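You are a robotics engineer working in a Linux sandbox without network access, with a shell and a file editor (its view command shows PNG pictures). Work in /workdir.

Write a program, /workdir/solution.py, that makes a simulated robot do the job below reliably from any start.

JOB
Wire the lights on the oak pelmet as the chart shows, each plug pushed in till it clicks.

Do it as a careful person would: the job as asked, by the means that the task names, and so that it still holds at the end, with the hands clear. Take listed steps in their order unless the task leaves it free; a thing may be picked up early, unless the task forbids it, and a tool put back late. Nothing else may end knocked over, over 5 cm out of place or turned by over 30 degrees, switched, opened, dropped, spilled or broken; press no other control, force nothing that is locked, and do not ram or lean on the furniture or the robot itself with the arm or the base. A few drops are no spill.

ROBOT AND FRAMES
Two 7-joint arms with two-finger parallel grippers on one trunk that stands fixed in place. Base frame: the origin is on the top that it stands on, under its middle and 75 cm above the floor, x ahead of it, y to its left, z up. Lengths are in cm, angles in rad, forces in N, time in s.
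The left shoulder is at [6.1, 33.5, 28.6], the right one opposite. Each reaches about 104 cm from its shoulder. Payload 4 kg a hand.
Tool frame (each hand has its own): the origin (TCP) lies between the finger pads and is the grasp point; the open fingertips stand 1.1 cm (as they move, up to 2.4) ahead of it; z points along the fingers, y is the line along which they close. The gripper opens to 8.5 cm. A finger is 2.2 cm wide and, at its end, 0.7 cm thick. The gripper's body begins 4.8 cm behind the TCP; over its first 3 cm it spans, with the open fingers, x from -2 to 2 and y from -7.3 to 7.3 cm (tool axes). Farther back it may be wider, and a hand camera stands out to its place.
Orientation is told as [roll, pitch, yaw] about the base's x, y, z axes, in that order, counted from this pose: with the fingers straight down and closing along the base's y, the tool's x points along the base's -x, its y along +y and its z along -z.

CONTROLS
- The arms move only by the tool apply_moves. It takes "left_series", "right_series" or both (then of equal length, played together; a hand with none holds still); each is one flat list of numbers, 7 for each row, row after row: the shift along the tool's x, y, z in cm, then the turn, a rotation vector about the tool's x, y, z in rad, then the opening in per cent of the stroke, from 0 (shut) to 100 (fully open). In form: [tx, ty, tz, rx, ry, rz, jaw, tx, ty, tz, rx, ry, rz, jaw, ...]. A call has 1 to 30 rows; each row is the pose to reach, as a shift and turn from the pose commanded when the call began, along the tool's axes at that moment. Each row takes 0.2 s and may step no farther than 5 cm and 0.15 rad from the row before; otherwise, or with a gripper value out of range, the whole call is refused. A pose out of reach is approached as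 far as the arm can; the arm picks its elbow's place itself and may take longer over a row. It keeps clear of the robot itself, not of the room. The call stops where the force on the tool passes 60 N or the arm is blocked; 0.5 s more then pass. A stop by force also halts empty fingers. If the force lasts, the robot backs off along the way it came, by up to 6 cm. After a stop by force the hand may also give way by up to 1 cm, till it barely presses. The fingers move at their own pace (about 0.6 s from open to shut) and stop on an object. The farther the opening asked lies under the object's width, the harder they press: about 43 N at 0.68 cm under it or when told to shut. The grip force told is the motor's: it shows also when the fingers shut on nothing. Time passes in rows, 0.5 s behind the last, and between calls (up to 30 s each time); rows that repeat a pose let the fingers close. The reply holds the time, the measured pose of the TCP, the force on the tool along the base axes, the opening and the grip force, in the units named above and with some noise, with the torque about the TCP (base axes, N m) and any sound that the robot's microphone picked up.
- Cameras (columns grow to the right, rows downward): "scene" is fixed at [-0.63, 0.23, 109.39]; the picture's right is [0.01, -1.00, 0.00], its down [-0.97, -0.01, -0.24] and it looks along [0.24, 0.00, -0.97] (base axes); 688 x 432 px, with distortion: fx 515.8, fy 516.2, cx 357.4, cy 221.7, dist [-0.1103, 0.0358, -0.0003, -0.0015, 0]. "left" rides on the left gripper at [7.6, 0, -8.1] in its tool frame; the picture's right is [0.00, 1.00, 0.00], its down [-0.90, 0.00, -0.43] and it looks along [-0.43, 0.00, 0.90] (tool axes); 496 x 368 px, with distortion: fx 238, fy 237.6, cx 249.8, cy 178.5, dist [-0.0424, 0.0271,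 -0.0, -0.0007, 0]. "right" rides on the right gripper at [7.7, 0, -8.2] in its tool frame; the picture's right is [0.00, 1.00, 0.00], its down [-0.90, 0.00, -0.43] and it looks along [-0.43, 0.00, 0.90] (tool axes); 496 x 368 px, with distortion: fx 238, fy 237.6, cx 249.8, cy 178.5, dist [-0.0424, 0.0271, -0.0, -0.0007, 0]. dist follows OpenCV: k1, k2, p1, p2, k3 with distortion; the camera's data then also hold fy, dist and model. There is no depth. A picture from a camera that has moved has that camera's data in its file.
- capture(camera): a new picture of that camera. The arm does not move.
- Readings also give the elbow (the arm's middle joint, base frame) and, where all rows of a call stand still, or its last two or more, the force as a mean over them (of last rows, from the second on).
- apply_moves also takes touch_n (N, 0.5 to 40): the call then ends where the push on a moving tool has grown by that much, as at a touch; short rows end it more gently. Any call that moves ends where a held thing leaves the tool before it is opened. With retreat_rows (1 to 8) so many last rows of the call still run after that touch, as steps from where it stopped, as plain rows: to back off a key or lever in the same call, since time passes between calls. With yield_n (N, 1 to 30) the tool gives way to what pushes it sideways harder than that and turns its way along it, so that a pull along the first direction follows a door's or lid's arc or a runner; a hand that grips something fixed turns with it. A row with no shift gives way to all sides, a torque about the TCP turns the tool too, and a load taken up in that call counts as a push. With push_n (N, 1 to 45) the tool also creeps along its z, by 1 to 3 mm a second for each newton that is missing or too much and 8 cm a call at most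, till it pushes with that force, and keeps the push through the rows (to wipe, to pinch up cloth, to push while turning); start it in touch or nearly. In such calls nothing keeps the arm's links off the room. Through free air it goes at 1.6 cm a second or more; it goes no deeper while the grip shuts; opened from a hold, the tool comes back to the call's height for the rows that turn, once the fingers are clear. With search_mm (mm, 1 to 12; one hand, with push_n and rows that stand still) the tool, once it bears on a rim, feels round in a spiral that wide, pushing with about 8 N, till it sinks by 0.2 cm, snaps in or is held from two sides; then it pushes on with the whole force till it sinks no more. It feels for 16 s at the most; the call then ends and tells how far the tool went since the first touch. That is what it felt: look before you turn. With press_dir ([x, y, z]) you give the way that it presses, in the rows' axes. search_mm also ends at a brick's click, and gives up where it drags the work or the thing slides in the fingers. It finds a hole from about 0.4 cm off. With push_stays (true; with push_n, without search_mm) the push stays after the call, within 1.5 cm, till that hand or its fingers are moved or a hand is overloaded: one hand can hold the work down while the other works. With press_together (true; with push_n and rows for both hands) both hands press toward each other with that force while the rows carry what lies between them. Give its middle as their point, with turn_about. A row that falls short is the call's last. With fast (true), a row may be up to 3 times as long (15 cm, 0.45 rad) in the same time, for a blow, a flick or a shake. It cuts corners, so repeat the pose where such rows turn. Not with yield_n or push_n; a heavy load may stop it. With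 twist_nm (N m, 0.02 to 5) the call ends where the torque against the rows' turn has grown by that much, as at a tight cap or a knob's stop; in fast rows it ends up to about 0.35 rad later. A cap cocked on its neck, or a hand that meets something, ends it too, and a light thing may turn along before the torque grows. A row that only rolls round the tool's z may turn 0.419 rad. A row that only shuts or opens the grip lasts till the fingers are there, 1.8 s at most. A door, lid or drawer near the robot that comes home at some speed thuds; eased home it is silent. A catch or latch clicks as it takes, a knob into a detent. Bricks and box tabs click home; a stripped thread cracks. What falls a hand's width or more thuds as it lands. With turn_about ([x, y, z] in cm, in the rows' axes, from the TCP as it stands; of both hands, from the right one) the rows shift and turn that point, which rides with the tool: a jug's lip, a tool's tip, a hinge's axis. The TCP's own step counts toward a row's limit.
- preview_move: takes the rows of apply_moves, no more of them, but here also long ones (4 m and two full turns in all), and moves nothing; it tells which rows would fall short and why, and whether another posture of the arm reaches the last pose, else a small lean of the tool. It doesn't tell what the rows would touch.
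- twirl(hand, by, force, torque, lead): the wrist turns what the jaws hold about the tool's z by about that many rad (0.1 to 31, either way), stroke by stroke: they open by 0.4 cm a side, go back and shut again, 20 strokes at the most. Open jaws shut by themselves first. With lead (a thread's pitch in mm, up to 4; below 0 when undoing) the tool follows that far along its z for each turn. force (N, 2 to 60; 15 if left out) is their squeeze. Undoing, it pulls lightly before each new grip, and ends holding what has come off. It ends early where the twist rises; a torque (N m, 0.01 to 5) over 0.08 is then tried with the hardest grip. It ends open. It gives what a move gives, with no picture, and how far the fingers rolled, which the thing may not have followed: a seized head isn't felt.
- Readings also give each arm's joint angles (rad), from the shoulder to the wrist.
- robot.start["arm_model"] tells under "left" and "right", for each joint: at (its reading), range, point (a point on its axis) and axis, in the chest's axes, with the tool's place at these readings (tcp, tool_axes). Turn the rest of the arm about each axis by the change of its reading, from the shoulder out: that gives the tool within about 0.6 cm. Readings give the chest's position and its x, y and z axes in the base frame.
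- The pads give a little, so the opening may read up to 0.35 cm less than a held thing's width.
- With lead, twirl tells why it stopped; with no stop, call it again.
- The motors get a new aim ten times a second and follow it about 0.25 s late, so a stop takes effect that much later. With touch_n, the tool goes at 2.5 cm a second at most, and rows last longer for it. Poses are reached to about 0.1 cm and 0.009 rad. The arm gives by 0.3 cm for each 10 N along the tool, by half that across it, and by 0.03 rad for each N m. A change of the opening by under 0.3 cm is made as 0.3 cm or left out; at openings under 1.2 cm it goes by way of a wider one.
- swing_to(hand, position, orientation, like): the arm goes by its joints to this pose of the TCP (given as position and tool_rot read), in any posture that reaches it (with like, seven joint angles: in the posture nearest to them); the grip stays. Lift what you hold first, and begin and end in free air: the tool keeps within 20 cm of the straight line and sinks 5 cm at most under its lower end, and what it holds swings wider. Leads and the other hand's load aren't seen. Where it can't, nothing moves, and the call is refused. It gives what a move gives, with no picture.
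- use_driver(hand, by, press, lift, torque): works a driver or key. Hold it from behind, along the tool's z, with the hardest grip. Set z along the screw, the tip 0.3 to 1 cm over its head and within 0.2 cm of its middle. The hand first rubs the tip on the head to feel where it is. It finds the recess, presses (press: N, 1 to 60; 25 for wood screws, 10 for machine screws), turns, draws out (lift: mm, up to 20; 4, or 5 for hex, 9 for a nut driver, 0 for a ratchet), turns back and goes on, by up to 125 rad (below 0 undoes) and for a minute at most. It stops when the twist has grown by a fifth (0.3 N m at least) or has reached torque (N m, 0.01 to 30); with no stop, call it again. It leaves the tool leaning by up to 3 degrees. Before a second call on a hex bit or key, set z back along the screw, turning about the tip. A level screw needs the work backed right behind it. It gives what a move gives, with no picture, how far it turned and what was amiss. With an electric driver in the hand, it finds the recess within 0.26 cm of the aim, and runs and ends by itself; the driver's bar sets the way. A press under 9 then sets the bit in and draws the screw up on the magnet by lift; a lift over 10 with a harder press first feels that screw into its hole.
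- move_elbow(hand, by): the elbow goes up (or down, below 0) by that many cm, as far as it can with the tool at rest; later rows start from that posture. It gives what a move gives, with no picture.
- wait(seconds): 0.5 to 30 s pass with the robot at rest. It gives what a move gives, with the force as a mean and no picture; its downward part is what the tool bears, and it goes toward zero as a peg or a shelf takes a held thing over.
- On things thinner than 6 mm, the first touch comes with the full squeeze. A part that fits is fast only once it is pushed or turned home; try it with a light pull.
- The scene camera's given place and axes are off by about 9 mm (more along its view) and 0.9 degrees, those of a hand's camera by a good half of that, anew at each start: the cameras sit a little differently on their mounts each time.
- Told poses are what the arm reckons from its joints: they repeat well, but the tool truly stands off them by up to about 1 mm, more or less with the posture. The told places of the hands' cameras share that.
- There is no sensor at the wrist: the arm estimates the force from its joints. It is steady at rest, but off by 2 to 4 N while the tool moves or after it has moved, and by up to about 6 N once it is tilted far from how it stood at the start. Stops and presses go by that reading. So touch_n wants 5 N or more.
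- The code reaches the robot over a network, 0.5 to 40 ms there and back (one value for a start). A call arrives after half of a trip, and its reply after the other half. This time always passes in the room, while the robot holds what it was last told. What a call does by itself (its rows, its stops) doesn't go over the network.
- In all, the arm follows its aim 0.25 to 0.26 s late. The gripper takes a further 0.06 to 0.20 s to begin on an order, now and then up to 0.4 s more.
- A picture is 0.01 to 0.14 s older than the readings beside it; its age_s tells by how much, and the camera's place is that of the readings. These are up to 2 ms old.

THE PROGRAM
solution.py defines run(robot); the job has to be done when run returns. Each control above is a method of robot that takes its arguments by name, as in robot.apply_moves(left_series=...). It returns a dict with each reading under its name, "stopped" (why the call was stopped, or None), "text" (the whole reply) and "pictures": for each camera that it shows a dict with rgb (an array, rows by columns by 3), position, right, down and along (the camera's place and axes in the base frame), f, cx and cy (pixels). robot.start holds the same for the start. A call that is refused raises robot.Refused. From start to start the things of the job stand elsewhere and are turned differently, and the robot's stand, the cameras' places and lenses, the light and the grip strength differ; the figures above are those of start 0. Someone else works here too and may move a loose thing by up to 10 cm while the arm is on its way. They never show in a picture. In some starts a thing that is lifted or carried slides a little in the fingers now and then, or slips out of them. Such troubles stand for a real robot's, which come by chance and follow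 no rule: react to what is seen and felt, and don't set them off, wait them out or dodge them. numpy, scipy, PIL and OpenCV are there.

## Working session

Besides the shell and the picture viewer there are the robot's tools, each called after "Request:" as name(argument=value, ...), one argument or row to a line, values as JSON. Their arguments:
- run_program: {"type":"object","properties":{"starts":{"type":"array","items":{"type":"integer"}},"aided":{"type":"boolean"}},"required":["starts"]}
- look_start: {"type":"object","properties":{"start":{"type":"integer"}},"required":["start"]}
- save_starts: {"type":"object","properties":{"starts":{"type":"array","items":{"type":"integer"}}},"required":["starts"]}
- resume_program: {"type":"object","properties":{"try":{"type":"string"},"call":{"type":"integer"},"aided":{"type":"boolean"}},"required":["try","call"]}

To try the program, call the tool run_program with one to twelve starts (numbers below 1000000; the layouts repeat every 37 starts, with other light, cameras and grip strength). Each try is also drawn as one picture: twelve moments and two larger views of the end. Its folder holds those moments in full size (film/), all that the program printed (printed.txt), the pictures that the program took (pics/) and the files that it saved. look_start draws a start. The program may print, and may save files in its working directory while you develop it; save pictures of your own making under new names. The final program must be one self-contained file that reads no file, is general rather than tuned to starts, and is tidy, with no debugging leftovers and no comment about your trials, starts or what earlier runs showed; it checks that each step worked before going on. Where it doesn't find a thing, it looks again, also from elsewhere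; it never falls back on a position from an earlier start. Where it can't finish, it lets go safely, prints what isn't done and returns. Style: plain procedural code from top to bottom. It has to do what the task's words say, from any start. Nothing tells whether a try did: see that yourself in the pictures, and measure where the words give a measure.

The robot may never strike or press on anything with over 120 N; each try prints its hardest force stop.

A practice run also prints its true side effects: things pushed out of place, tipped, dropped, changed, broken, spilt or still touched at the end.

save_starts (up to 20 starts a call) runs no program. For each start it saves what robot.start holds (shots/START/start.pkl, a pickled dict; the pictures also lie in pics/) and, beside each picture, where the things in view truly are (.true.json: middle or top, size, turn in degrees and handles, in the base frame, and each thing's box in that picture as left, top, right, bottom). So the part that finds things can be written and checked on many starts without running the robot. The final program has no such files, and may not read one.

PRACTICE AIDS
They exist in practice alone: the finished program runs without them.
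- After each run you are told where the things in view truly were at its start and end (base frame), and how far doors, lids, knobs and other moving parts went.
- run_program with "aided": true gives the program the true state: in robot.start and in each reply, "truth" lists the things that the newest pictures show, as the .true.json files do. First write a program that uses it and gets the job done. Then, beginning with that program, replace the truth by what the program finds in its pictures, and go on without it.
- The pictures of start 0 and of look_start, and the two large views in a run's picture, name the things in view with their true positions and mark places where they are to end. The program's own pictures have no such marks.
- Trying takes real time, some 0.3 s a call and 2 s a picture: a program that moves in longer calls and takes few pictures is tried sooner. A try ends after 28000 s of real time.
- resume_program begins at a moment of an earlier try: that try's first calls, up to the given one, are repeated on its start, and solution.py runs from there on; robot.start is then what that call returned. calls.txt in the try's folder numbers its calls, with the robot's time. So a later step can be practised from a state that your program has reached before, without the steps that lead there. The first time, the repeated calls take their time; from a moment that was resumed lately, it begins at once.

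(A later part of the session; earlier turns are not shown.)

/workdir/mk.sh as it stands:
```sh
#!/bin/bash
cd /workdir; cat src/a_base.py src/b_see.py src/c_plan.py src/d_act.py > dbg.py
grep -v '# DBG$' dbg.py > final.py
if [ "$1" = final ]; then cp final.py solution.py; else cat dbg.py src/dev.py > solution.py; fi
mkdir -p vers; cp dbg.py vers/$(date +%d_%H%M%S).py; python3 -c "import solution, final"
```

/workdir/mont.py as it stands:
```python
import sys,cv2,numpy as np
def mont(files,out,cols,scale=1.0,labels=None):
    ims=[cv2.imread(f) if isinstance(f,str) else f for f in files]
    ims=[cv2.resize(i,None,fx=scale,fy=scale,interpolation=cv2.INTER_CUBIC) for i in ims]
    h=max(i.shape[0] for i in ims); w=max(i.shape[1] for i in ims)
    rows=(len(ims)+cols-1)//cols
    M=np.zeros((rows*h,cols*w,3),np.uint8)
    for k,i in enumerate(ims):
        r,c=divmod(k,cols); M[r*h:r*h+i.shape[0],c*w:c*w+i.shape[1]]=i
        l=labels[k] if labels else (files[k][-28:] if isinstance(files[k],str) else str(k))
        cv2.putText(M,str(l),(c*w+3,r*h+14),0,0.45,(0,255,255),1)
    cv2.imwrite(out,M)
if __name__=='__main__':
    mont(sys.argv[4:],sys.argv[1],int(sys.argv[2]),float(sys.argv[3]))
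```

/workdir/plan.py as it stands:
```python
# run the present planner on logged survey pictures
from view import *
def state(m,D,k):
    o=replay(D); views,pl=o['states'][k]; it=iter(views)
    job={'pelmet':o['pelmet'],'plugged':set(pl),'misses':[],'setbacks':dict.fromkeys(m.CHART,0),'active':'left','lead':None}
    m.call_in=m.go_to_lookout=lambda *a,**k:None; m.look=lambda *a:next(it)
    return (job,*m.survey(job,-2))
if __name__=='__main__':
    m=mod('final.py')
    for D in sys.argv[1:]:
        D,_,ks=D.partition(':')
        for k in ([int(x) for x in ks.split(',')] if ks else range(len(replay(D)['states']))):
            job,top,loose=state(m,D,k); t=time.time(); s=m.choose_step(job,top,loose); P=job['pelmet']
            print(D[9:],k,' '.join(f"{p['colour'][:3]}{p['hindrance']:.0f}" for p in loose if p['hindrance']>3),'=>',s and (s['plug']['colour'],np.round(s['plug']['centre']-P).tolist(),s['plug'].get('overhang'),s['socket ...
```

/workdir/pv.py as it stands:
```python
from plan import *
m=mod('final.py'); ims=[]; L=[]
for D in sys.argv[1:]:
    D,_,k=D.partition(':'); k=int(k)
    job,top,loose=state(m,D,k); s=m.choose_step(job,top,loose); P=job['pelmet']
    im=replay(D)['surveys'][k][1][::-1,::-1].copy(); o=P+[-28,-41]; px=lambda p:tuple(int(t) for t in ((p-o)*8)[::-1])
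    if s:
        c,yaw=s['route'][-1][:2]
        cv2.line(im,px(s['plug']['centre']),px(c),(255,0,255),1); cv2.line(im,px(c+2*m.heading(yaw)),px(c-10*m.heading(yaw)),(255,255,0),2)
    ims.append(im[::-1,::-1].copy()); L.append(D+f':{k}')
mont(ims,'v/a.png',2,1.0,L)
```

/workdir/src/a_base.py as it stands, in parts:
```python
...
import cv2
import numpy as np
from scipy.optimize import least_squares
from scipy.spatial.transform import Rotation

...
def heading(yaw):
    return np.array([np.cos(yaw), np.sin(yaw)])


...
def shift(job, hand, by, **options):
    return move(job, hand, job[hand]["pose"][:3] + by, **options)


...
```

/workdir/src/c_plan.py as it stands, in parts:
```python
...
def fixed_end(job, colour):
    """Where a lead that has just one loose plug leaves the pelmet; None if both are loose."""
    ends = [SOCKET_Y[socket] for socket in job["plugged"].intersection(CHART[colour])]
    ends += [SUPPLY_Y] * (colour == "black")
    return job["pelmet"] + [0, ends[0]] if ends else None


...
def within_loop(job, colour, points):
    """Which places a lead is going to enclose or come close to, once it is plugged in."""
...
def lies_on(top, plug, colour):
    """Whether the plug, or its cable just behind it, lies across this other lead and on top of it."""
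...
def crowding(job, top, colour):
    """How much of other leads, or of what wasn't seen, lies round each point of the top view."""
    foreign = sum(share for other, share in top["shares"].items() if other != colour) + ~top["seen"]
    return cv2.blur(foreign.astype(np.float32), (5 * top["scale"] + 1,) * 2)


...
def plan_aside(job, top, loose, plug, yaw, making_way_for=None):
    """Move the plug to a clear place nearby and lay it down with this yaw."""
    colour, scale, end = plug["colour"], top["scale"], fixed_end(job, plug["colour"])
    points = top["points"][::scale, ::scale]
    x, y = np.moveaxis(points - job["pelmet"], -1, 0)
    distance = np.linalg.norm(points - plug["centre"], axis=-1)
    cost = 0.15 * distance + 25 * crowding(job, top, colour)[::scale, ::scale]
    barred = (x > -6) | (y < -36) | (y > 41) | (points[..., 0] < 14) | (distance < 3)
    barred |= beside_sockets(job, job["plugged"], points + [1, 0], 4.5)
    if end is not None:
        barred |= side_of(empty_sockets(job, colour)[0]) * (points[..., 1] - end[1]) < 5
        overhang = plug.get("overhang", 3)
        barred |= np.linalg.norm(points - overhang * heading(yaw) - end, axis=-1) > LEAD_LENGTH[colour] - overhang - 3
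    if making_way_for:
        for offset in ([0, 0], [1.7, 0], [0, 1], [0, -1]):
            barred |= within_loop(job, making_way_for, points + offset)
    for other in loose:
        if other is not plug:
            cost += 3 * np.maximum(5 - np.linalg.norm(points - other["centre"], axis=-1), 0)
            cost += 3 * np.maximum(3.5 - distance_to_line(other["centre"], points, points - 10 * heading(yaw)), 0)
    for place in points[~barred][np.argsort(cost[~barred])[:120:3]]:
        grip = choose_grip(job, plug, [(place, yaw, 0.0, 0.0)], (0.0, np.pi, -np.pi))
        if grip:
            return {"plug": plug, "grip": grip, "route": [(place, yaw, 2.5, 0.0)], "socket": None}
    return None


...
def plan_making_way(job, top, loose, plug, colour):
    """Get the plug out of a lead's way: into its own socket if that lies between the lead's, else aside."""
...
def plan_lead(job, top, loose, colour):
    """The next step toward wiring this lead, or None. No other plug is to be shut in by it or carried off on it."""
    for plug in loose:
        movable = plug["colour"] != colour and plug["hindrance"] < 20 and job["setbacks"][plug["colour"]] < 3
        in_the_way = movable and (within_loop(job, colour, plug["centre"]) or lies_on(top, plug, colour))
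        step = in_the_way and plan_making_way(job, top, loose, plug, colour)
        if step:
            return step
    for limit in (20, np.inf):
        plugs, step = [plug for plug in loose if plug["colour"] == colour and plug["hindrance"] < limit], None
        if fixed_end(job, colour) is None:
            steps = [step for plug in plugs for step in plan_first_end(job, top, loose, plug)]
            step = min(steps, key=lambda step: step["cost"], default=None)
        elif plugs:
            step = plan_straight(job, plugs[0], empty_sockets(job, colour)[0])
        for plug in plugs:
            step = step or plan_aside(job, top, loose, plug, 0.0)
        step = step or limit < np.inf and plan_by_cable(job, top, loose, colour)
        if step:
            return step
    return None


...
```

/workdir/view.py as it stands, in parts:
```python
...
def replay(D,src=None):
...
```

View /workdir/v/a.png

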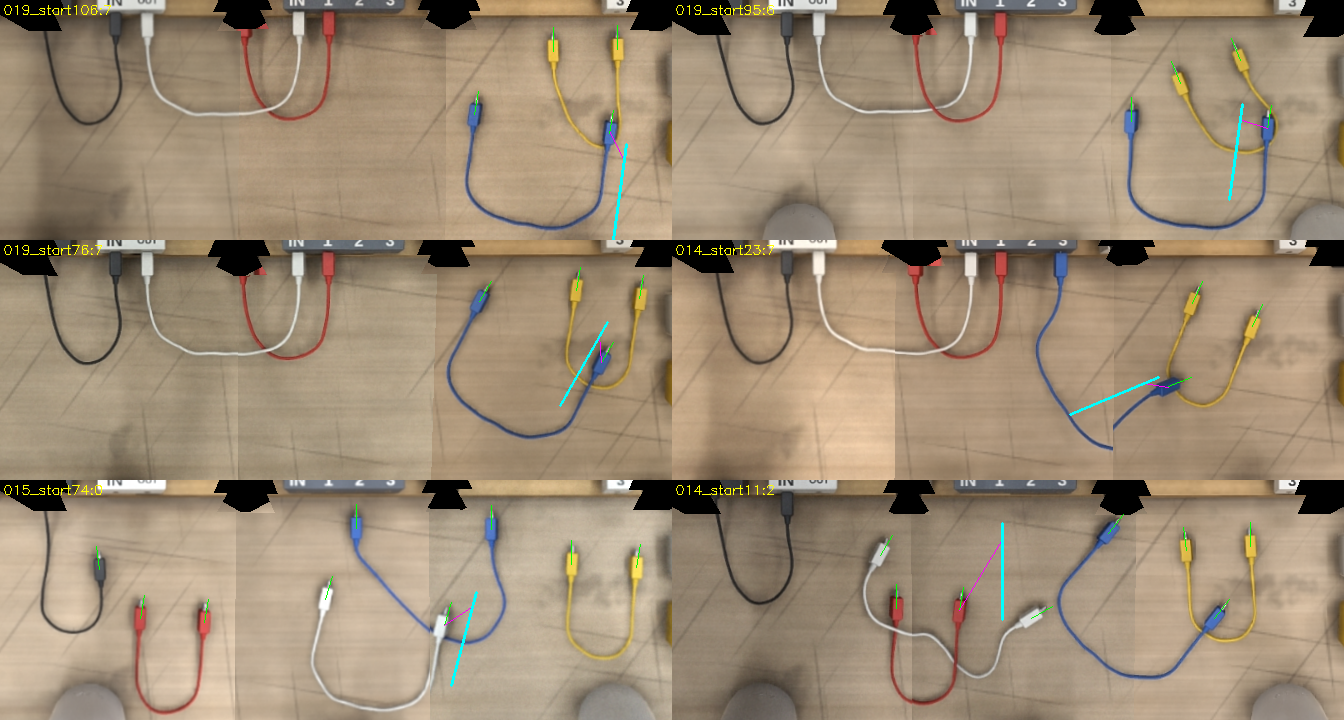

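```bash
cd /workdir && python3 - <<'E'
s=open('src/c_plan.py').read()
s=s.replace('''    cost = 0.15 * distance + 25 * crowding(job, top, colour)[::scale, ::scale]
''','''    crowded = crowding(job, top, colour)[::scale, ::scale]
    cost = 0.15 * distance + 25 * crowded
    for back in (4, 8):   # where its cable is going to lie
        cost += 15 * ndimage.shift(crowded, back * heading(yaw), order=1)
''')
s=s.replace('''        in_the_way = movable and (within_loop(job, colour, plug["centre"]) or lies_on(top, plug, colour))
        step = in_the_way and plan_making_way(job, top, loose, plug, colour)
''','''        carried_off = movable and fixed_end(job, colour) is None and lies_on(top, plug, colour)
        shut_in = movable and within_loop(job, colour, plug["centre"])
        step = (carried_off or shut_in) and plan_making_way(job, top, loose, plug, colour)
''')
open('src/c_plan.py','w').write(s)
s=open('src/a_base.py').read()
s=s.replace("import numpy as np\n","import numpy as np\nfrom scipy import ndimage\n")
open('src/a_base.py','w').write(s)
E
./mk.sh; python3 pv.py 019_start106:7 019_start95:6 019_start76:7 014_start23:7 015_start74:0 019_start106:0 019_start95:0 019_start100:1 019_start104:1 019_start93:1
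```

```text
(no output)
```

View /workdir/v/a.png

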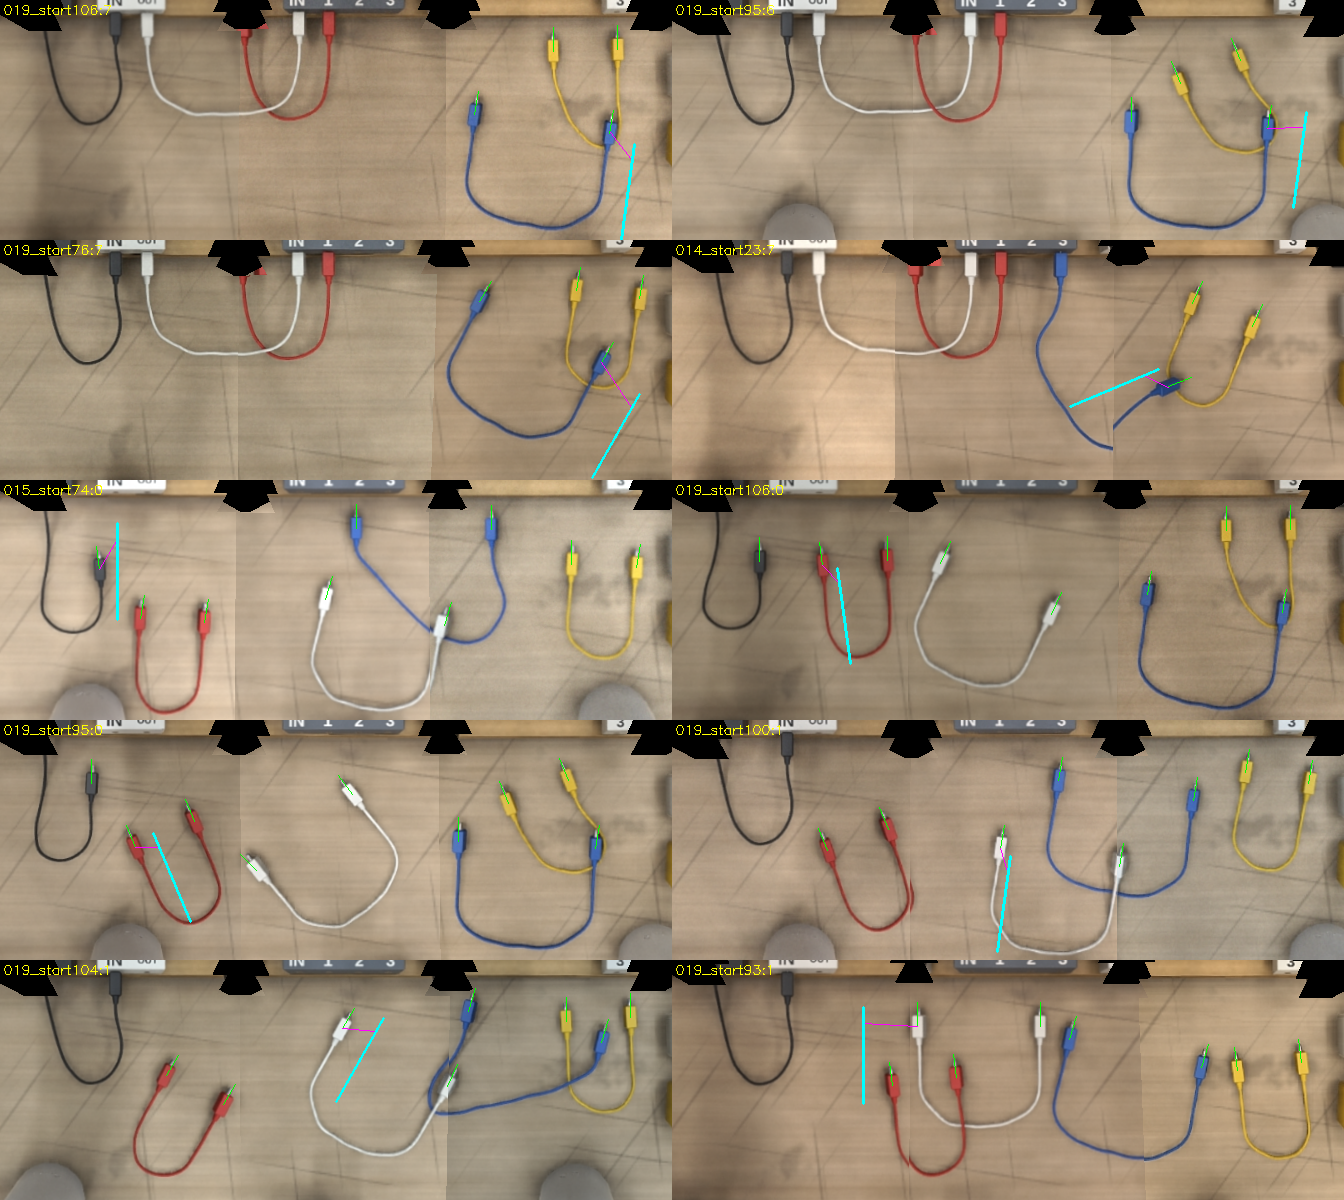

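```bash
cd /workdir && sed -i 's/barred = (x > -6) | (y < -36) | (y > 41)/barred = (x > -6) | (y < -34) | (y > 41)/' src/c_plan.py && ./mk.sh && python3 plan.py 019_start106:7 019_start95:6 019_start76:7
```

```text
106 7  => ('blue', [-15.0, -33.0], None, None, 'r', np.float64(0.38), 1, 0.0, 0, [-19.0, -29.0]) 0.6s
95 6  => ('blue', [-14.0, -32.0], None, None, 'l', np.float64(0.22), 1, 0.0, 0, [-18.0, -34.0]) 0.6s
76 7 yel18 => ('blue', [-13.0, -32.0], None, None, 'l', np.float64(0.0), 1, 0.0, 0, [-11.0, -25.0]) 0.6s
```

Request:
run_program(
  starts=[107,108,109,110,113,117,118,122,126,132,134,143],
)

```text
start 107: the program ran to its end; ended at 563 s after 372 calls; force stops 0; side effects: none; picture: runs/021_start107/film.png
truly, at the start (base frame, cm): black lead middle [24.8, 33.0, 0.7]; black plug middle [29.0, 26.2, 0.7], turned -93.0 degrees; red lead middle [11.1, 20.3, 0.3]; red plug middle [18.7, 24.7, 0.7], turned -87.0 degrees; red plug middle [19.1, 16.7, 0.7], turned -87.0 degrees; white lead middle [19.8, -4.4, 0.3]; white plug middle [27.1, 4.6, 0.7], turned -80.0 degrees; white plug middle [29.8, -10.2, 0.7], turned -80.0 degrees; blue lead middle [16.2, -19.8, 0.3]; blue plug middle [27.5, -14.3, 0.7], turned -107.0 degrees; blue plug middle [22.7, -30.6, 0.7], turned -106.0 degrees; yellow lead middle [22.3, -25.4, 0.3]; yellow plug middle [30.2, -21.7, 0.7], turned -93.0 degrees; yellow plug middle [29.9, -29.7, 0.7], turned -93.0 degrees; upstand sample middle [68.0, -30.0, 12.5], turned -180.0 degrees; wiring chart middle [57.4, 29.5, 12.1], turned -90.0 degrees
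truly, at the end (base frame, cm): black lead middle [26.3, 33.7, 1.5]; black plug middle [33.1, 29.3, 3.1], turned -90.0 degrees; red lead middle [25.6, 7.6, 1.8]; red plug middle [33.1, 12.5, 3.1], turned -90.0 degrees; red plug middle [33.1, 2.7, 3.1], turned -90.0 degrees; white lead middle [25.2, 15.9, 1.4]; white plug middle [33.1, 25.7, 3.1], turned -90.0 degrees; white plug middle [33.1, 6.1, 3.1], turned -90.0 degrees; blue lead middle [26.8, -18.3, 1.8]; blue plug middle [33.1, -4.1, 3.1], turned -90.0 degrees; blue plug middle [33.1, -32.5, 3.1], turned -90.0 degrees; yellow lead middle [25.7, -5.6, 1.5]; yellow plug middle [33.1, -0.7, 3.1], turned -90.0 degrees; yellow plug middle [33.1, -10.5, 3.0], turned -90.0 degrees; brass edge pull middle [35.9, -55.7, 2.3], turned -90.0 degrees; coin cup middle [27.1, -55.9, 2.7], turned -89.0 degrees
DIN l; white aside l; S1 r; L1 r; DOUT r^; SIN r; S3 l; S2 r^; L2 l; L3 r; Done: all nine plugs are seen to be home.

start 108: the program ran to its end; ended at 532 s after 367 calls; force stops 0; side effects: none; picture: runs/021_start108/film.png
truly, at the start (base frame, cm): black lead middle [24.6, 33.3, 0.7]; black plug middle [28.7, 27.5, 0.7], turned -85.0 degrees; red lead middle [12.4, 21.3, 0.3]; red plug middle [20.5, 24.8, 0.7], turned -94.0 degrees; red plug middle [19.9, 16.8, 0.7], turned -94.0 degrees; white lead middle [14.7, 6.6, 0.3]; white plug middle [25.0, 12.0, 0.7], turned -103.0 degrees; white plug middle [21.6, -2.6, 0.7], turned -103.0 degrees; blue lead middle [17.0, -14.4, 0.3]; blue plug middle [26.8, -6.4, 0.7], turned -93.0 degrees; blue plug middle [25.8, -23.4, 0.7], turned -93.0 degrees; yellow lead middle [16.8, -35.2, 0.3]; yellow plug middle [22.4, -28.6, 0.7], turned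 -67.0 degrees; yellow plug middle [25.6, -36.0, 0.7], turned -67.0 degrees; wiring chart middle [57.9, 29.5, 12.1], turned -90.0 degrees; sealant gun middle [67.5, -9.0, 12.6], turned -180.0 degrees
truly, at the end (base frame, cm): black lead middle [26.3, 33.7, 1.5]; black plug middle [33.1, 29.3, 3.1], turned -90.0 degrees; red lead middle [25.5, 7.6, 2.0]; red plug middle [33.1, 12.5, 3.2], turned -90.0 degrees; red plug middle [33.1, 2.7, 3.1], turned -90.0 degrees; white lead middle [25.0, 15.9, 2.0]; white plug middle [33.0, 25.7, 3.1], turned -90.0 degrees; white plug middle [33.1, 6.1, 3.1], turned -90.0 degrees; blue lead middle [26.7, -18.3, 1.8]; blue plug middle [33.0, -4.1, 3.1], turned -89.0 degrees; blue plug middle [33.0, -32.5, 3.1], turned -90.0 degrees; yellow lead middle [25.7, -5.4, 1.6]; yellow plug middle [33.1, -0.7, 3.1], turned -90.0 degrees; yellow plug middle [33.0, -10.5, 3.1], turned -90.0 degrees; brass edge pull middle [35.9, -55.7, 2.3], turned -90.0 degrees; coin cup middle [27.1, -55.9, 2.7], turned -89.0 degrees
DIN l; white aside l; S1 r; L1 r; DOUT l; SIN r; S3 l; S2 r^; L2 l; L3 r; Done: all nine plugs are seen to be home.

start 109: the program ran to its end; ended at 621 s after 396 calls; force stops 0; side effects: none; picture: runs/021_start109/film.png
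truly, at the start (base frame, cm): black lead middle [28.8, 27.3, 0.7]; black plug middle [31.1, 23.1, 0.7], turned -89.0 degrees; red lead middle [24.9, 13.0, 0.3]; red plug middle [33.1, 16.1, 0.7], turned -97.0 degrees; red plug middle [32.2, 8.1, 0.7], turned -97.0 degrees; white lead middle [23.3, -15.0, 0.4]; white plug middle [31.7, -7.1, 0.7], turned -86.0 degrees; white plug middle [32.5, -22.0, 0.7], turned -87.0 degrees; blue lead middle [22.9, -24.1, 0.3]; blue plug middle [33.2, -16.7, 0.7], turned -98.0 degrees; blue plug middle [31.1, -33.7, 0.7], turned -96.0 degrees; yellow lead middle [25.6, -41.3, 0.3]; yellow plug middle [33.5, -37.6, 0.7], turned -93.0 degrees; yellow plug middle [33.1, -45.6, 0.7], turned -93.0 degrees; note clip middle [42.6, -50.0, 3.4], turned -90.0 degrees; note clip middle [42.6, -55.0, 3.4], turned -90.0 degrees
truly, at the end (base frame, cm): black lead middle [31.3, 23.7, 1.6]; black plug middle [38.1, 19.3, 3.1], turned -90.0 degrees; red lead middle [30.6, -2.4, 1.8]; red plug middle [38.1, 2.5, 3.1], turned -90.0 degrees; red plug middle [38.1, -7.3, 3.1], turned -90.0 degrees; white lead middle [30.2, 5.9, 1.4]; white plug middle [38.1, 15.7, 3.1], turned -90.0 degrees; white plug middle [38.1, -3.9, 3.1], turned -90.0 degrees; blue lead middle [31.7, -28.3, 1.8]; blue plug middle [38.1, -14.1, 3.1], turned -90.0 degrees; blue plug middle [38.0, -42.5, 3.1], turned -90.0 degrees; yellow lead middle [30.7, -15.7, 1.5]; yellow plug middle [38.0, -10.7, 3.1], turned -90.0 degrees; yellow plug middle [38.1, -20.5, 3.1], turned -90.0 degrees; coin cup middle [32.1, -58.7, 2.7], turned -92.0 degrees; coin cup middle [23.5, -58.7, 2.7], turned -87.0 degrees
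red aside l; DIN l; white aside l; S1 l; L1 l; DOUT r^; SIN r; S3 r; S2 r^; L2 l; L3 r; Done: all nine plugs are seen to be home.

start 110: the program ran to its end; ended at 571 s after 371 calls; force stops 0; side effects: none; picture: runs/021_start110/film.png
truly, at the start (base frame, cm): black lead middle [23.5, 35.4, 0.7]; black plug middle [25.6, 30.5, 0.7], turned -83.0 degrees; red lead middle [12.1, 17.9, 0.3]; red plug middle [16.2, 25.6, 0.7], turned -55.0 degrees; red plug middle [20.7, 19.0, 0.7], turned -55.0 degrees; white lead middle [11.9, -1.1, 0.4]; white plug middle [19.8, 7.5, 0.7], turned -83.0 degrees; white plug middle [21.6, -7.5, 0.7], turned -83.0 degrees; blue lead middle [17.8, -11.0, 0.3]; blue plug middle [29.2, -5.6, 0.7], turned -107.0 degrees; blue plug middle [24.3, -21.9, 0.7], turned -107.0 degrees; yellow lead middle [21.6, -29.5, 0.3]; yellow plug middle [29.5, -25.7, 0.7], turned -92.0 degrees; yellow plug middle [29.2, -33.7, 0.7], turned -92.0 degrees; wiring chart middle [54.0, 29.5, 12.1], turned -89.0 degrees; sealant gun middle [67.5, -9.0, 12.6], turned -180.0 degrees
truly, at the end (base frame, cm): black lead middle [26.3, 33.7, 1.6]; black plug middle [33.1, 29.3, 3.1], turned -90.0 degrees; red lead middle [25.6, 7.6, 1.7]; red plug middle [33.1, 12.5, 3.1], turned -90.0 degrees; red plug middle [33.1, 2.7, 3.1], turned -90.0 degrees; white lead middle [25.2, 15.9, 1.4]; white plug middle [33.1, 25.7, 3.1], turned -90.0 degrees; white plug middle [33.1, 6.1, 3.1], turned -90.0 degrees; blue lead middle [27.0, -18.2, 1.4]; blue plug middle [33.1, -4.1, 3.1], turned -90.0 degrees; blue plug middle [33.1, -32.5, 3.1], turned -90.0 degrees; yellow lead middle [25.8, -5.7, 1.6]; yellow plug middle [33.1,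 -0.7, 3.1], turned -90.0 degrees; yellow plug middle [33.1, -10.5, 3.1], turned -90.0 degrees; coin cup middle [27.1, -55.9, 2.7], turned -89.0 degrees; brass edge pull middle [35.9, -55.7, 2.3], turned -90.0 degrees
DIN l; white aside l; S1 r; L1 r; DOUT r^; SIN r; S3 l; L2 r^; S2 l; L3 r; Done: all nine plugs are seen to be home.

start 113: the program ran to its end; ended at 632 s after 418 calls; force stops 0; side effects: none; picture: runs/021_start113/film.png
truly, at the start (base frame, cm): black lead middle [28.6, 41.8, 0.7]; black plug middle [30.6, 37.5, 0.7], turned -86.0 degrees; red lead middle [26.0, 27.8, 0.3]; red plug middle [34.0, 31.2, 0.7], turned -94.0 degrees; red plug middle [33.5, 23.3, 0.7], turned -94.0 degrees; white lead middle [21.0, 10.5, 0.3]; white plug middle [30.4, 17.4, 0.7], turned -94.0 degrees; white plug middle [29.3, 2.4, 0.7], turned -94.0 degrees; blue lead middle [21.6, -14.5, 0.3]; blue plug middle [33.7, -11.1, 0.7], turned -117.0 degrees; blue plug middle [26.1, -26.3, 0.7], turned -117.0 degrees; yellow lead middle [26.8, -26.1, 0.3]; yellow plug middle [35.1, -23.2, 0.7], turned -98.0 degrees; yellow plug middle [34.0, -31.1, 0.7], turned -98.0 degrees; wiring chart middle [61.7, 34.2, 12.1], turned -91.0 degrees; sealant gun middle [72.5, -4.0, 12.6], turned 180.0 degrees
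truly, at the end (base frame, cm): black lead middle [31.4, 38.8, 1.6]; black plug middle [38.1, 34.3, 3.1], turned -90.0 degrees; red lead middle [30.6, 12.6, 1.9]; red plug middle [38.1, 17.5, 3.1], turned -90.0 degrees; red plug middle [38.1, 7.7, 3.1], turned -90.0 degrees; white lead middle [30.0, 20.9, 1.8]; white plug middle [38.1, 30.7, 3.0], turned -90.0 degrees; white plug middle [38.0, 11.1, 3.1], turned -90.0 degrees; blue lead middle [31.7, -13.3, 2.2]; blue plug middle [38.1, 0.9, 3.1], turned -90.0 degrees; blue plug middle [38.1, -27.5, 3.1], turned -90.0 degrees; yellow lead middle [30.8, -0.6, 1.5]; yellow plug middle [38.1, 4.3, 3.1], turned -90.0 degrees; yellow plug middle [38.1, -5.5, 3.1], turned -90.0 degrees; coin cup middle [32.1, -50.9, 2.7], turned -89.0 degrees; coin cup middle [23.5, -50.9, 2.7], turned -90.0 degrees
red aside l; DIN l; white aside r; S1 l; L1 l; SIN l; DOUT l; blue aside l; S2 r^; L2 r; L3 l; S3 l; Done: all nine plugs are seen to be home.

start 117: the program ran to its end; ended at 573 s after 369 calls; force stops 0; side effects: none; picture: runs/021_start117/film.png
truly, at the start (base frame, cm): black lead middle [28.9, 45.6, 0.7]; black plug middle [31.9, 40.3, 0.7], turned -93.0 degrees; red lead middle [18.7, 33.4, 0.3]; red plug middle [27.4, 33.4, 0.7], turned -117.0 degrees; red plug middle [23.8, 26.3, 0.7], turned -117.0 degrees; white lead middle [15.3, 7.3, 0.3]; white plug middle [22.3, 16.5, 0.7], turned -77.0 degrees; white plug middle [25.6, 1.9, 0.7], turned -77.0 degrees; blue lead middle [17.6, -13.0, 0.3]; blue plug middle [27.7, -5.5, 0.7], turned -96.0 degrees; blue plug middle [26.1, -22.4, 0.7], turned -96.0 degrees; yellow lead middle [26.6, -20.5, 0.3]; yellow plug middle [34.7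, -15.6, 0.7], turned -97.0 degrees; yellow plug middle [33.7, -23.5, 0.7], turned -98.0 degrees; wiring chart middle [63.1, 39.3, 12.1], turned -92.0 degrees; note clip middle [42.6, -30.0, 3.4], turned -90.0 degrees
truly, at the end (base frame, cm): black lead middle [31.3, 43.5, 1.5]; black plug middle [38.1, 39.3, 3.1], turned -90.0 degrees; red lead middle [30.5, 17.6, 1.9]; red plug middle [38.1, 22.5, 3.1], turned -90.0 degrees; red plug middle [38.1, 12.7, 3.1], turned -90.0 degrees; white lead middle [30.0, 25.9, 1.9]; white plug middle [38.1, 35.7, 3.1], turned -89.0 degrees; white plug middle [38.1, 16.1, 3.1], turned -90.0 degrees; blue lead middle [31.7, -8.3, 1.9]; blue plug middle [38.1, 5.9, 3.1], turned -89.0 degrees; blue plug middle [38.1, -22.5, 3.1], turned -90.0 degrees; yellow lead middle [31.1, 2.7, 1.6]; yellow plug middle [38.1, 9.3, 3.1], turned -90.0 degrees; yellow plug middle [38.1, -0.5, 3.1], turned -90.0 degrees; cash drawer case middle [33.9, -66.5, 3.0], turned -90.0 degrees; coin cup middle [32.1, -45.9, 2.7], turned -89.0 degrees
DIN l; S1 r; L1 l; DOUT l; SIN r; blue aside l; L2 r^; S2 l; S3 l; L3 l; Done: all nine plugs are seen to be home.

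start 118: the program ran to its end; ended at 615 s after 415 calls; force stops 0; side effects: none; picture: runs/021_start118/film.png
truly, at the start (base frame, cm): black lead middle [23.3, 34.0, 0.7]; black plug middle [24.5, 27.2, 0.7], turned -92.0 degrees; red lead middle [11.5, 21.3, 0.3]; red plug middle [20.0, 23.3, 0.7], turned -103.0 degrees; red plug middle [18.2, 15.6, 0.7], turned -103.0 degrees; white lead middle [14.7, -2.6, 0.4]; white plug middle [26.2, -0.6, 0.7], turned -121.0 degrees; white plug middle [18.6, -13.6, 0.7], turned -121.0 degrees; blue lead middle [13.4, -12.8, 0.3]; blue plug middle [25.3, -8.6, 0.7], turned -113.0 degrees; blue plug middle [18.6, -24.3, 0.7], turned -113.0 degrees; yellow lead middle [19.2, -26.4, 0.3]; yellow plug middle [25.2, -20.1, 0.7], turned -71.0 degrees; yellow plug middle [27.8, -27.7, 0.7], turned -71.0 degrees; sealant gun middle [67.5, -9.0, 12.6], turned -180.0 degrees; wiring chart middle [56.3, 29.5, 12.1], turned -93.0 degrees
truly, at the end (base frame, cm): black lead middle [26.3, 33.8, 1.6]; black plug middle [33.1, 29.3, 3.1], turned -90.0 degrees; red lead middle [25.5, 7.6, 1.8]; red plug middle [33.0, 12.5, 3.1], turned -90.0 degrees; red plug middle [33.1, 2.7, 3.1], turned -90.0 degrees; white lead middle [25.2, 16.0, 1.5]; white plug middle [33.1, 25.7, 3.1], turned -90.0 degrees; white plug middle [33.1, 6.1, 3.1], turned -90.0 degrees; blue lead middle [26.7, -18.3, 1.8]; blue plug middle [33.1, -4.1, 3.1], turned -89.0 degrees; blue plug middle [33.0, -32.5, 3.1], turned -90.0 degrees; yellow lead middle [25.7, -5.5, 1.6]; yellow plug middle [33.1, -0.7, 3.2], turned -90.0 degrees; yellow plug middle [33.1, -10.5, 3.1], turned -90.0 degrees; brass edge pull middle [35.9,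 -55.7, 2.3], turned -90.0 degrees; coin cup middle [27.1, -55.9, 2.7], turned -89.0 degrees
DIN l; white aside l; S1 r; L1 r; DOUT r^; SIN r; S3 l; off; off; off; off; off; S2 r^; L2 l; L3 r; Done: all nine plugs are seen to be home.

start 122: the program ran to its end; ended at 610 s after 416 calls; force stops 0; side effects: none; picture: runs/021_start122/film.png
truly, at the start (base frame, cm): black lead middle [23.5, 35.6, 0.7]; black plug middle [25.4, 29.7, 0.7], turned -94.0 degrees; red lead middle [12.5, 12.2, 0.3]; red plug middle [20.4, 15.9, 0.7], turned -92.0 degrees; red plug middle [20.1, 7.9, 0.7], turned -92.0 degrees; white lead middle [15.6, 6.9, 0.3]; white plug middle [27.1, 11.5, 0.7], turned -123.0 degrees; white plug middle [19.0, -1.1, 0.7], turned -123.0 degrees; blue lead middle [17.2, -11.4, 0.3]; blue plug middle [29.8, -10.6, 0.7], turned -129.0 degrees; blue plug middle [19.2, -23.9, 0.7], turned -129.0 degrees; yellow lead middle [20.2, -24.8, 0.3]; yellow plug middle [27.7, -20.3, 0.7], turned -86.0 degrees; yellow plug middle [28.2, -28.3, 0.7], turned -86.0 degrees; wiring chart middle [56.6, 29.8, 12.1], turned -90.0 degrees; sealant gun middle [67.5, -9.0, 12.6], turned -180.0 degrees
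truly, at the end (base frame, cm): black lead middle [26.3, 33.7, 1.5]; black plug middle [33.1, 29.3, 3.1], turned -90.0 degrees; red lead middle [25.8, 7.0, 1.7]; red plug middle [33.1, 12.5, 3.1], turned -171.0 degrees; red plug middle [33.1, 2.7, 3.1], turned -90.0 degrees; white lead middle [26.1, 14.4, 2.3]; white plug middle [33.1, 25.7, 3.1], turned -90.0 degrees; white plug middle [33.1, 6.1, 3.1], turned -90.0 degrees; blue lead middle [26.8, -18.3, 1.8]; blue plug middle [33.1, -4.1, 3.1], turned -90.0 degrees; blue plug middle [33.1, -32.5, 3.1], turned -90.0 degrees; yellow lead middle [25.5, -5.6, 2.1]; yellow plug middle [33.1, -0.7, 3.1], turned -90.0 degrees; yellow plug middle [33.1, -10.5, 3.1], turned -90.0 degrees; brass edge pull middle [35.9, -55.7, 2.3], turned -90.0 degrees; coin cup middle [27.1, -55.9, 2.7], turned -89.0 degrees
DIN l; white aside l; S1 r^; rolled; L1 r; DOUT l; SIN r; S3 l; blue aside l; S2 l; L2 l; blue aside l; L3 r; Done: all nine plugs are seen to be home.

start 126: the program ran to its end; ended at 536 s after 369 calls; force stops 0; side effects: none; picture: runs/021_start126/film.png
truly, at the start (base frame, cm): black lead middle [24.6, 36.5, 0.7]; black plug middle [28.7, 31.9, 0.7], turned -96.0 degrees; red lead middle [9.4, 19.1, 0.3]; red plug middle [16.1, 24.8, 0.7], turned -77.0 degrees; red plug middle [17.9, 17.0, 0.7], turned -77.0 degrees; white lead middle [21.2, 10.0, 0.3]; white plug middle [30.1, 17.5, 0.7], turned -90.0 degrees; white plug middle [30.0, 2.5, 0.7], turned -90.0 degrees; blue lead middle [11.9, -16.3, 0.3]; blue plug middle [21.0, -7.6, 0.7], turned -89.0 degrees; blue plug middle [21.4, -24.6, 0.7], turned -89.0 degrees; yellow lead middle [21.1, -26.1, 0.3]; yellow plug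 middle [29.7, -25.2, 0.7], turned -112.0 degrees; yellow plug middle [26.8, -32.6, 0.7], turned -112.0 degrees; sealant gun middle [67.5, -9.0, 12.6], turned -180.0 degrees; wiring chart middle [57.0, 29.5, 12.1], turned -90.0 degrees
truly, at the end (base frame, cm): black lead middle [26.3, 33.5, 1.5]; black plug middle [33.0, 29.3, 3.1], turned -90.0 degrees; red lead middle [25.5, 7.6, 2.1]; red plug middle [33.1, 12.5, 3.1], turned -90.0 degrees; red plug middle [33.1, 2.7, 3.1], turned -90.0 degrees; white lead middle [25.1, 15.9, 1.6]; white plug middle [33.1, 25.7, 3.1], turned -90.0 degrees; white plug middle [33.1, 6.1, 3.1], turned -90.0 degrees; blue lead middle [27.0, -18.2, 1.4]; blue plug middle [33.1, -4.1, 3.1], turned -90.0 degrees; blue plug middle [33.1, -32.5, 3.1], turned -90.0 degrees; yellow lead middle [25.8, -5.7, 1.5]; yellow plug middle [33.1, -0.7, 3.1], turned -90.0 degrees; yellow plug middle [33.1, -10.5, 3.1], turned -90.0 degrees; brass edge pull middle [35.9, -55.7, 2.3], turned -90.0 degrees; coin cup middle [27.1, -55.9, 2.7], turned -89.0 degrees
DIN l; SIN l; S1 r; L1 r; DOUT l; S3 l; blue aside l; L2 r^; S2 l; L3 r; Done: all nine plugs are seen to be home.

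start 132: the program ran to its end; ended at 604 s after 397 calls; force stops 0; side effects: none; picture: runs/021_start132/film.png
truly, at the start (base frame, cm): black lead middle [24.5, 41.7, 0.7]; black plug middle [28.5, 37.4, 0.7], turned -93.0 degrees; red lead middle [15.1, 25.3, 0.3]; red plug middle [20.6, 32.0, 0.7], turned -67.0 degrees; red plug middle [23.8, 24.7, 0.7], turned -67.0 degrees; white lead middle [15.6, 5.3, 0.3]; white plug middle [17.8, 16.7, 0.7], turned -52.0 degrees; white plug middle [27.2, 5.0, 0.7], turned -52.0 degrees; blue lead middle [11.7, -16.4, 0.3]; blue plug middle [21.5, -8.5, 0.7], turned -93.0 degrees; blue plug middle [20.5, -25.4, 0.7], turned -93.0 degrees; yellow lead middle [20.8, -22.0, 0.3]; yellow plug middle [26.1, -14.6, 0.7], turned -69.0 degrees; yellow plug middle [29.0, -22.1, 0.7], turned -69.0 degrees; wiring chart middle [57.4, 34.5, 12.1], turned -90.0 degrees; sealant gun middle [67.5, -4.0, 12.6], turned -180.0 degrees
truly, at the end (base frame, cm): black lead middle [26.3, 38.5, 1.5]; black plug middle [33.1, 34.3, 3.1], turned -90.0 degrees; red lead middle [25.4, 12.6, 2.2]; red plug middle [33.0, 17.5, 3.1], turned -90.0 degrees; red plug middle [33.1, 7.7, 3.1], turned -90.0 degrees; white lead middle [25.1, 20.9, 1.5]; white plug middle [33.1, 30.7, 3.1], turned -90.0 degrees; white plug middle [33.1, 11.1, 3.1], turned -90.0 degrees; blue lead middle [26.6, -13.2, 2.0]; blue plug middle [33.1, 0.9, 3.1], turned -89.0 degrees; blue plug middle [33.1, -27.5, 3.1], turned -90.0 degrees; yellow lead middle [25.8, -1.4, 1.8]; yellow plug middle [33.1, 4.3, 3.1], turned -90.0 degrees; yellow plug middle [33.1, -5.5, 3.2], turned -90.0 degrees; brass edge pull middle [35.9, -50.7, 2.3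], turned -90.0 degrees; coin cup middle [27.1, -50.9, 2.7], turned -89.0 degrees
red aside l; DIN l; SIN l; S1 r; L1 r; DOUT l; blue aside l; S2 l; L2 l; S3 r^; L3 l; Done: all nine plugs are seen to be home.

start 134: the program ran to its end; ended at 582 s after 366 calls; force stops 0; side effects: none; picture: runs/021_start134/film.png
truly, at the start (base frame, cm): black lead middle [28.9, 30.0, 0.7]; black plug middle [31.7, 24.3, 0.7], turned -91.0 degrees; red lead middle [18.6, 16.7, 0.3]; red plug middle [25.4, 22.1, 0.7], turned -79.0 degrees; red plug middle [27.0, 14.3, 0.7], turned -79.0 degrees; white lead middle [17.6, -13.6, 0.3]; white plug middle [24.4, -4.2, 0.7], turned -76.0 degrees; white plug middle [27.9, -18.7, 0.7], turned -77.0 degrees; blue lead middle [21.3, -13.5, 0.4]; blue plug middle [34.7, -14.0, 0.7], turned -130.0 degrees; blue plug middle [21.4, -25.8, 1.0], turned -134.0 degrees; yellow lead middle [24.8, -27.0, 0.3]; yellow plug middle [33.5, -26.1, 0.7], turned -111.0 degrees; yellow plug middle [30.6, -33.5, 0.7], turned -111.0 degrees; note clip middle [42.6, -45.0, 3.4], turned -90.0 degrees; note clip middle [42.6, -50.0, 3.4], turned -90.0 degrees
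truly, at the end (base frame, cm): black lead middle [31.3, 28.7, 1.5]; black plug middle [38.1, 24.3, 3.1], turned -91.0 degrees; red lead middle [30.6, 2.6, 1.9]; red plug middle [38.1, 7.5, 3.1], turned -90.0 degrees; red plug middle [38.1, -2.3, 3.1], turned -90.0 degrees; white lead middle [30.1, 10.9, 1.7]; white plug middle [38.0, 20.7, 3.1], turned -90.0 degrees; white plug middle [38.1, 1.1, 3.2], turned -90.0 degrees; blue lead middle [32.0, -23.2, 1.4]; blue plug middle [38.1, -9.1, 3.1], turned -90.0 degrees; blue plug middle [38.1, -37.5, 3.1], turned -90.0 degrees; yellow lead middle [30.8, -10.6, 1.6]; yellow plug middle [38.1, -5.7, 3.1], turned -90.0 degrees; yellow plug middle [38.1, -15.5, 3.1], turned -90.0 degrees; coin cup middle [32.1, -60.9, 2.7], turned -89.0 degrees; coin cup middle [32.1, -53.7, 2.7], turned -92.0 degrees
red aside r; DIN l; S1 l; L1 l; DOUT l^; SIN r; S3 r; L2 r^; S2 l; L3 r; Done: all nine plugs are seen to be home.

start 143: the program ran to its end; ended at 690 s after 438 calls; force stops 0; side effects: none; picture: runs/021_start143/film.png
truly, at the start (base frame, cm): black lead middle [28.8, 32.2, 0.7]; black plug middle [31.3, 28.0, 0.7], turned -90.0 degrees; red lead middle [23.4, 15.5, 0.3]; red plug middle [30.8, 20.1, 0.7], turned -85.0 degrees; red plug middle [31.5, 12.2, 0.7], turned -85.0 degrees; white lead middle [19.9, 2.1, 0.3]; white plug middle [31.1, 5.3, 0.7], turned -115.0 degrees; white plug middle [24.9, -8.4, 0.7], turned -114.0 degrees; blue lead middle [16.8, -27.5, 0.3]; blue plug middle [27.2, -20.4, 0.7], turned -98.0 degrees; blue plug middle [24.9, -37.2, 0.7], turned -98.0 degrees; yellow lead middle [27.4, -35.1, 0.3]; yellow plug middle [35.1, -30.2, 0.7], turned -89.0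 degrees; yellow plug middle [35.3, -38.2, 0.7], turned -89.0 degrees; wiring chart middle [62.4, 24.5, 12.1], turned -90.0 degrees; note clip middle [42.6, -45.0, 3.4], turned -90.0 degrees
truly, at the end (base frame, cm): black lead middle [31.3, 28.7, 1.6]; black plug middle [38.0, 24.3, 3.1], turned -91.0 degrees; red lead middle [30.6, 2.7, 1.9]; red plug middle [38.1, 7.5, 3.1], turned -90.0 degrees; red plug middle [38.1, -2.3, 3.1], turned -90.0 degrees; white lead middle [30.0, 10.9, 1.9]; white plug middle [38.1, 20.7, 3.1], turned -90.0 degrees; white plug middle [38.1, 1.1, 3.1], turned -91.0 degrees; blue lead middle [32.0, -23.1, 1.8]; blue plug middle [38.1, -37.5, 3.1], turned 90.0 degrees; blue plug middle [38.1, -9.1, 3.1], turned 90.0 degrees; yellow lead middle [30.8, -11.1, 1.6]; yellow plug middle [38.1, -5.7, 3.2], turned -90.0 degrees; yellow plug middle [38.1, -15.5, 3.1], turned -90.0 degrees; coin cup middle [32.1, -60.9, 2.7], turned -89.0 degrees; coin cup middle [32.1, -53.7, 2.7], turned -92.0 degrees
red aside l; DIN l; white aside l; S1 l; L1 l; DOUT l; SIN r; L2 r^; unseen; blue aside l!; swing; (r0.7 t-0.6); blue aside r; S2 l; L3 r^; S3 l; Done: all nine plugs are seen to be home.
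```

```bash
cd /workdir && python3 view.py s 021_start143 6 14 && python3 - <<'E'
from view import *
print(replay('021_start118')['ev']); print(replay('021_start143')['ev'])
E
```

```text
[(72, 'DIN l'), (93, 'white aside l'), (126, 'S1 r'), (156, 'L1 r'), (192, 'DOUT r^'), (223, 'SIN r'), (254, 'S3 l'), (280, 'off'), (286, 'off'), (291, 'off'), (296, 'off'), (301, 'off'), (333, 'S2 r^'), (364, 'L2 l'), (393, 'L3 r'), (415, 'Done: all nine plugs are seen to be home.')]
[(63, 'red aside l'), (93, 'DIN l'), (114, 'white aside l'), (147, 'S1 l'), (178, 'L1 l'), (208, 'DOUT l'), (240, 'SIN r'), (275, 'L2 r^'), (288, 'unseen'), (288, 'blue aside l!'), (293, 'swing'), (305, '(r0.7 t-0.6)'), (314, 'blue aside r'), (348, 'S2 l'), (383, 'L3 r^'), (413, 'S3 l'), (438, 'Done: all nine plugs are seen to be home.')]
```

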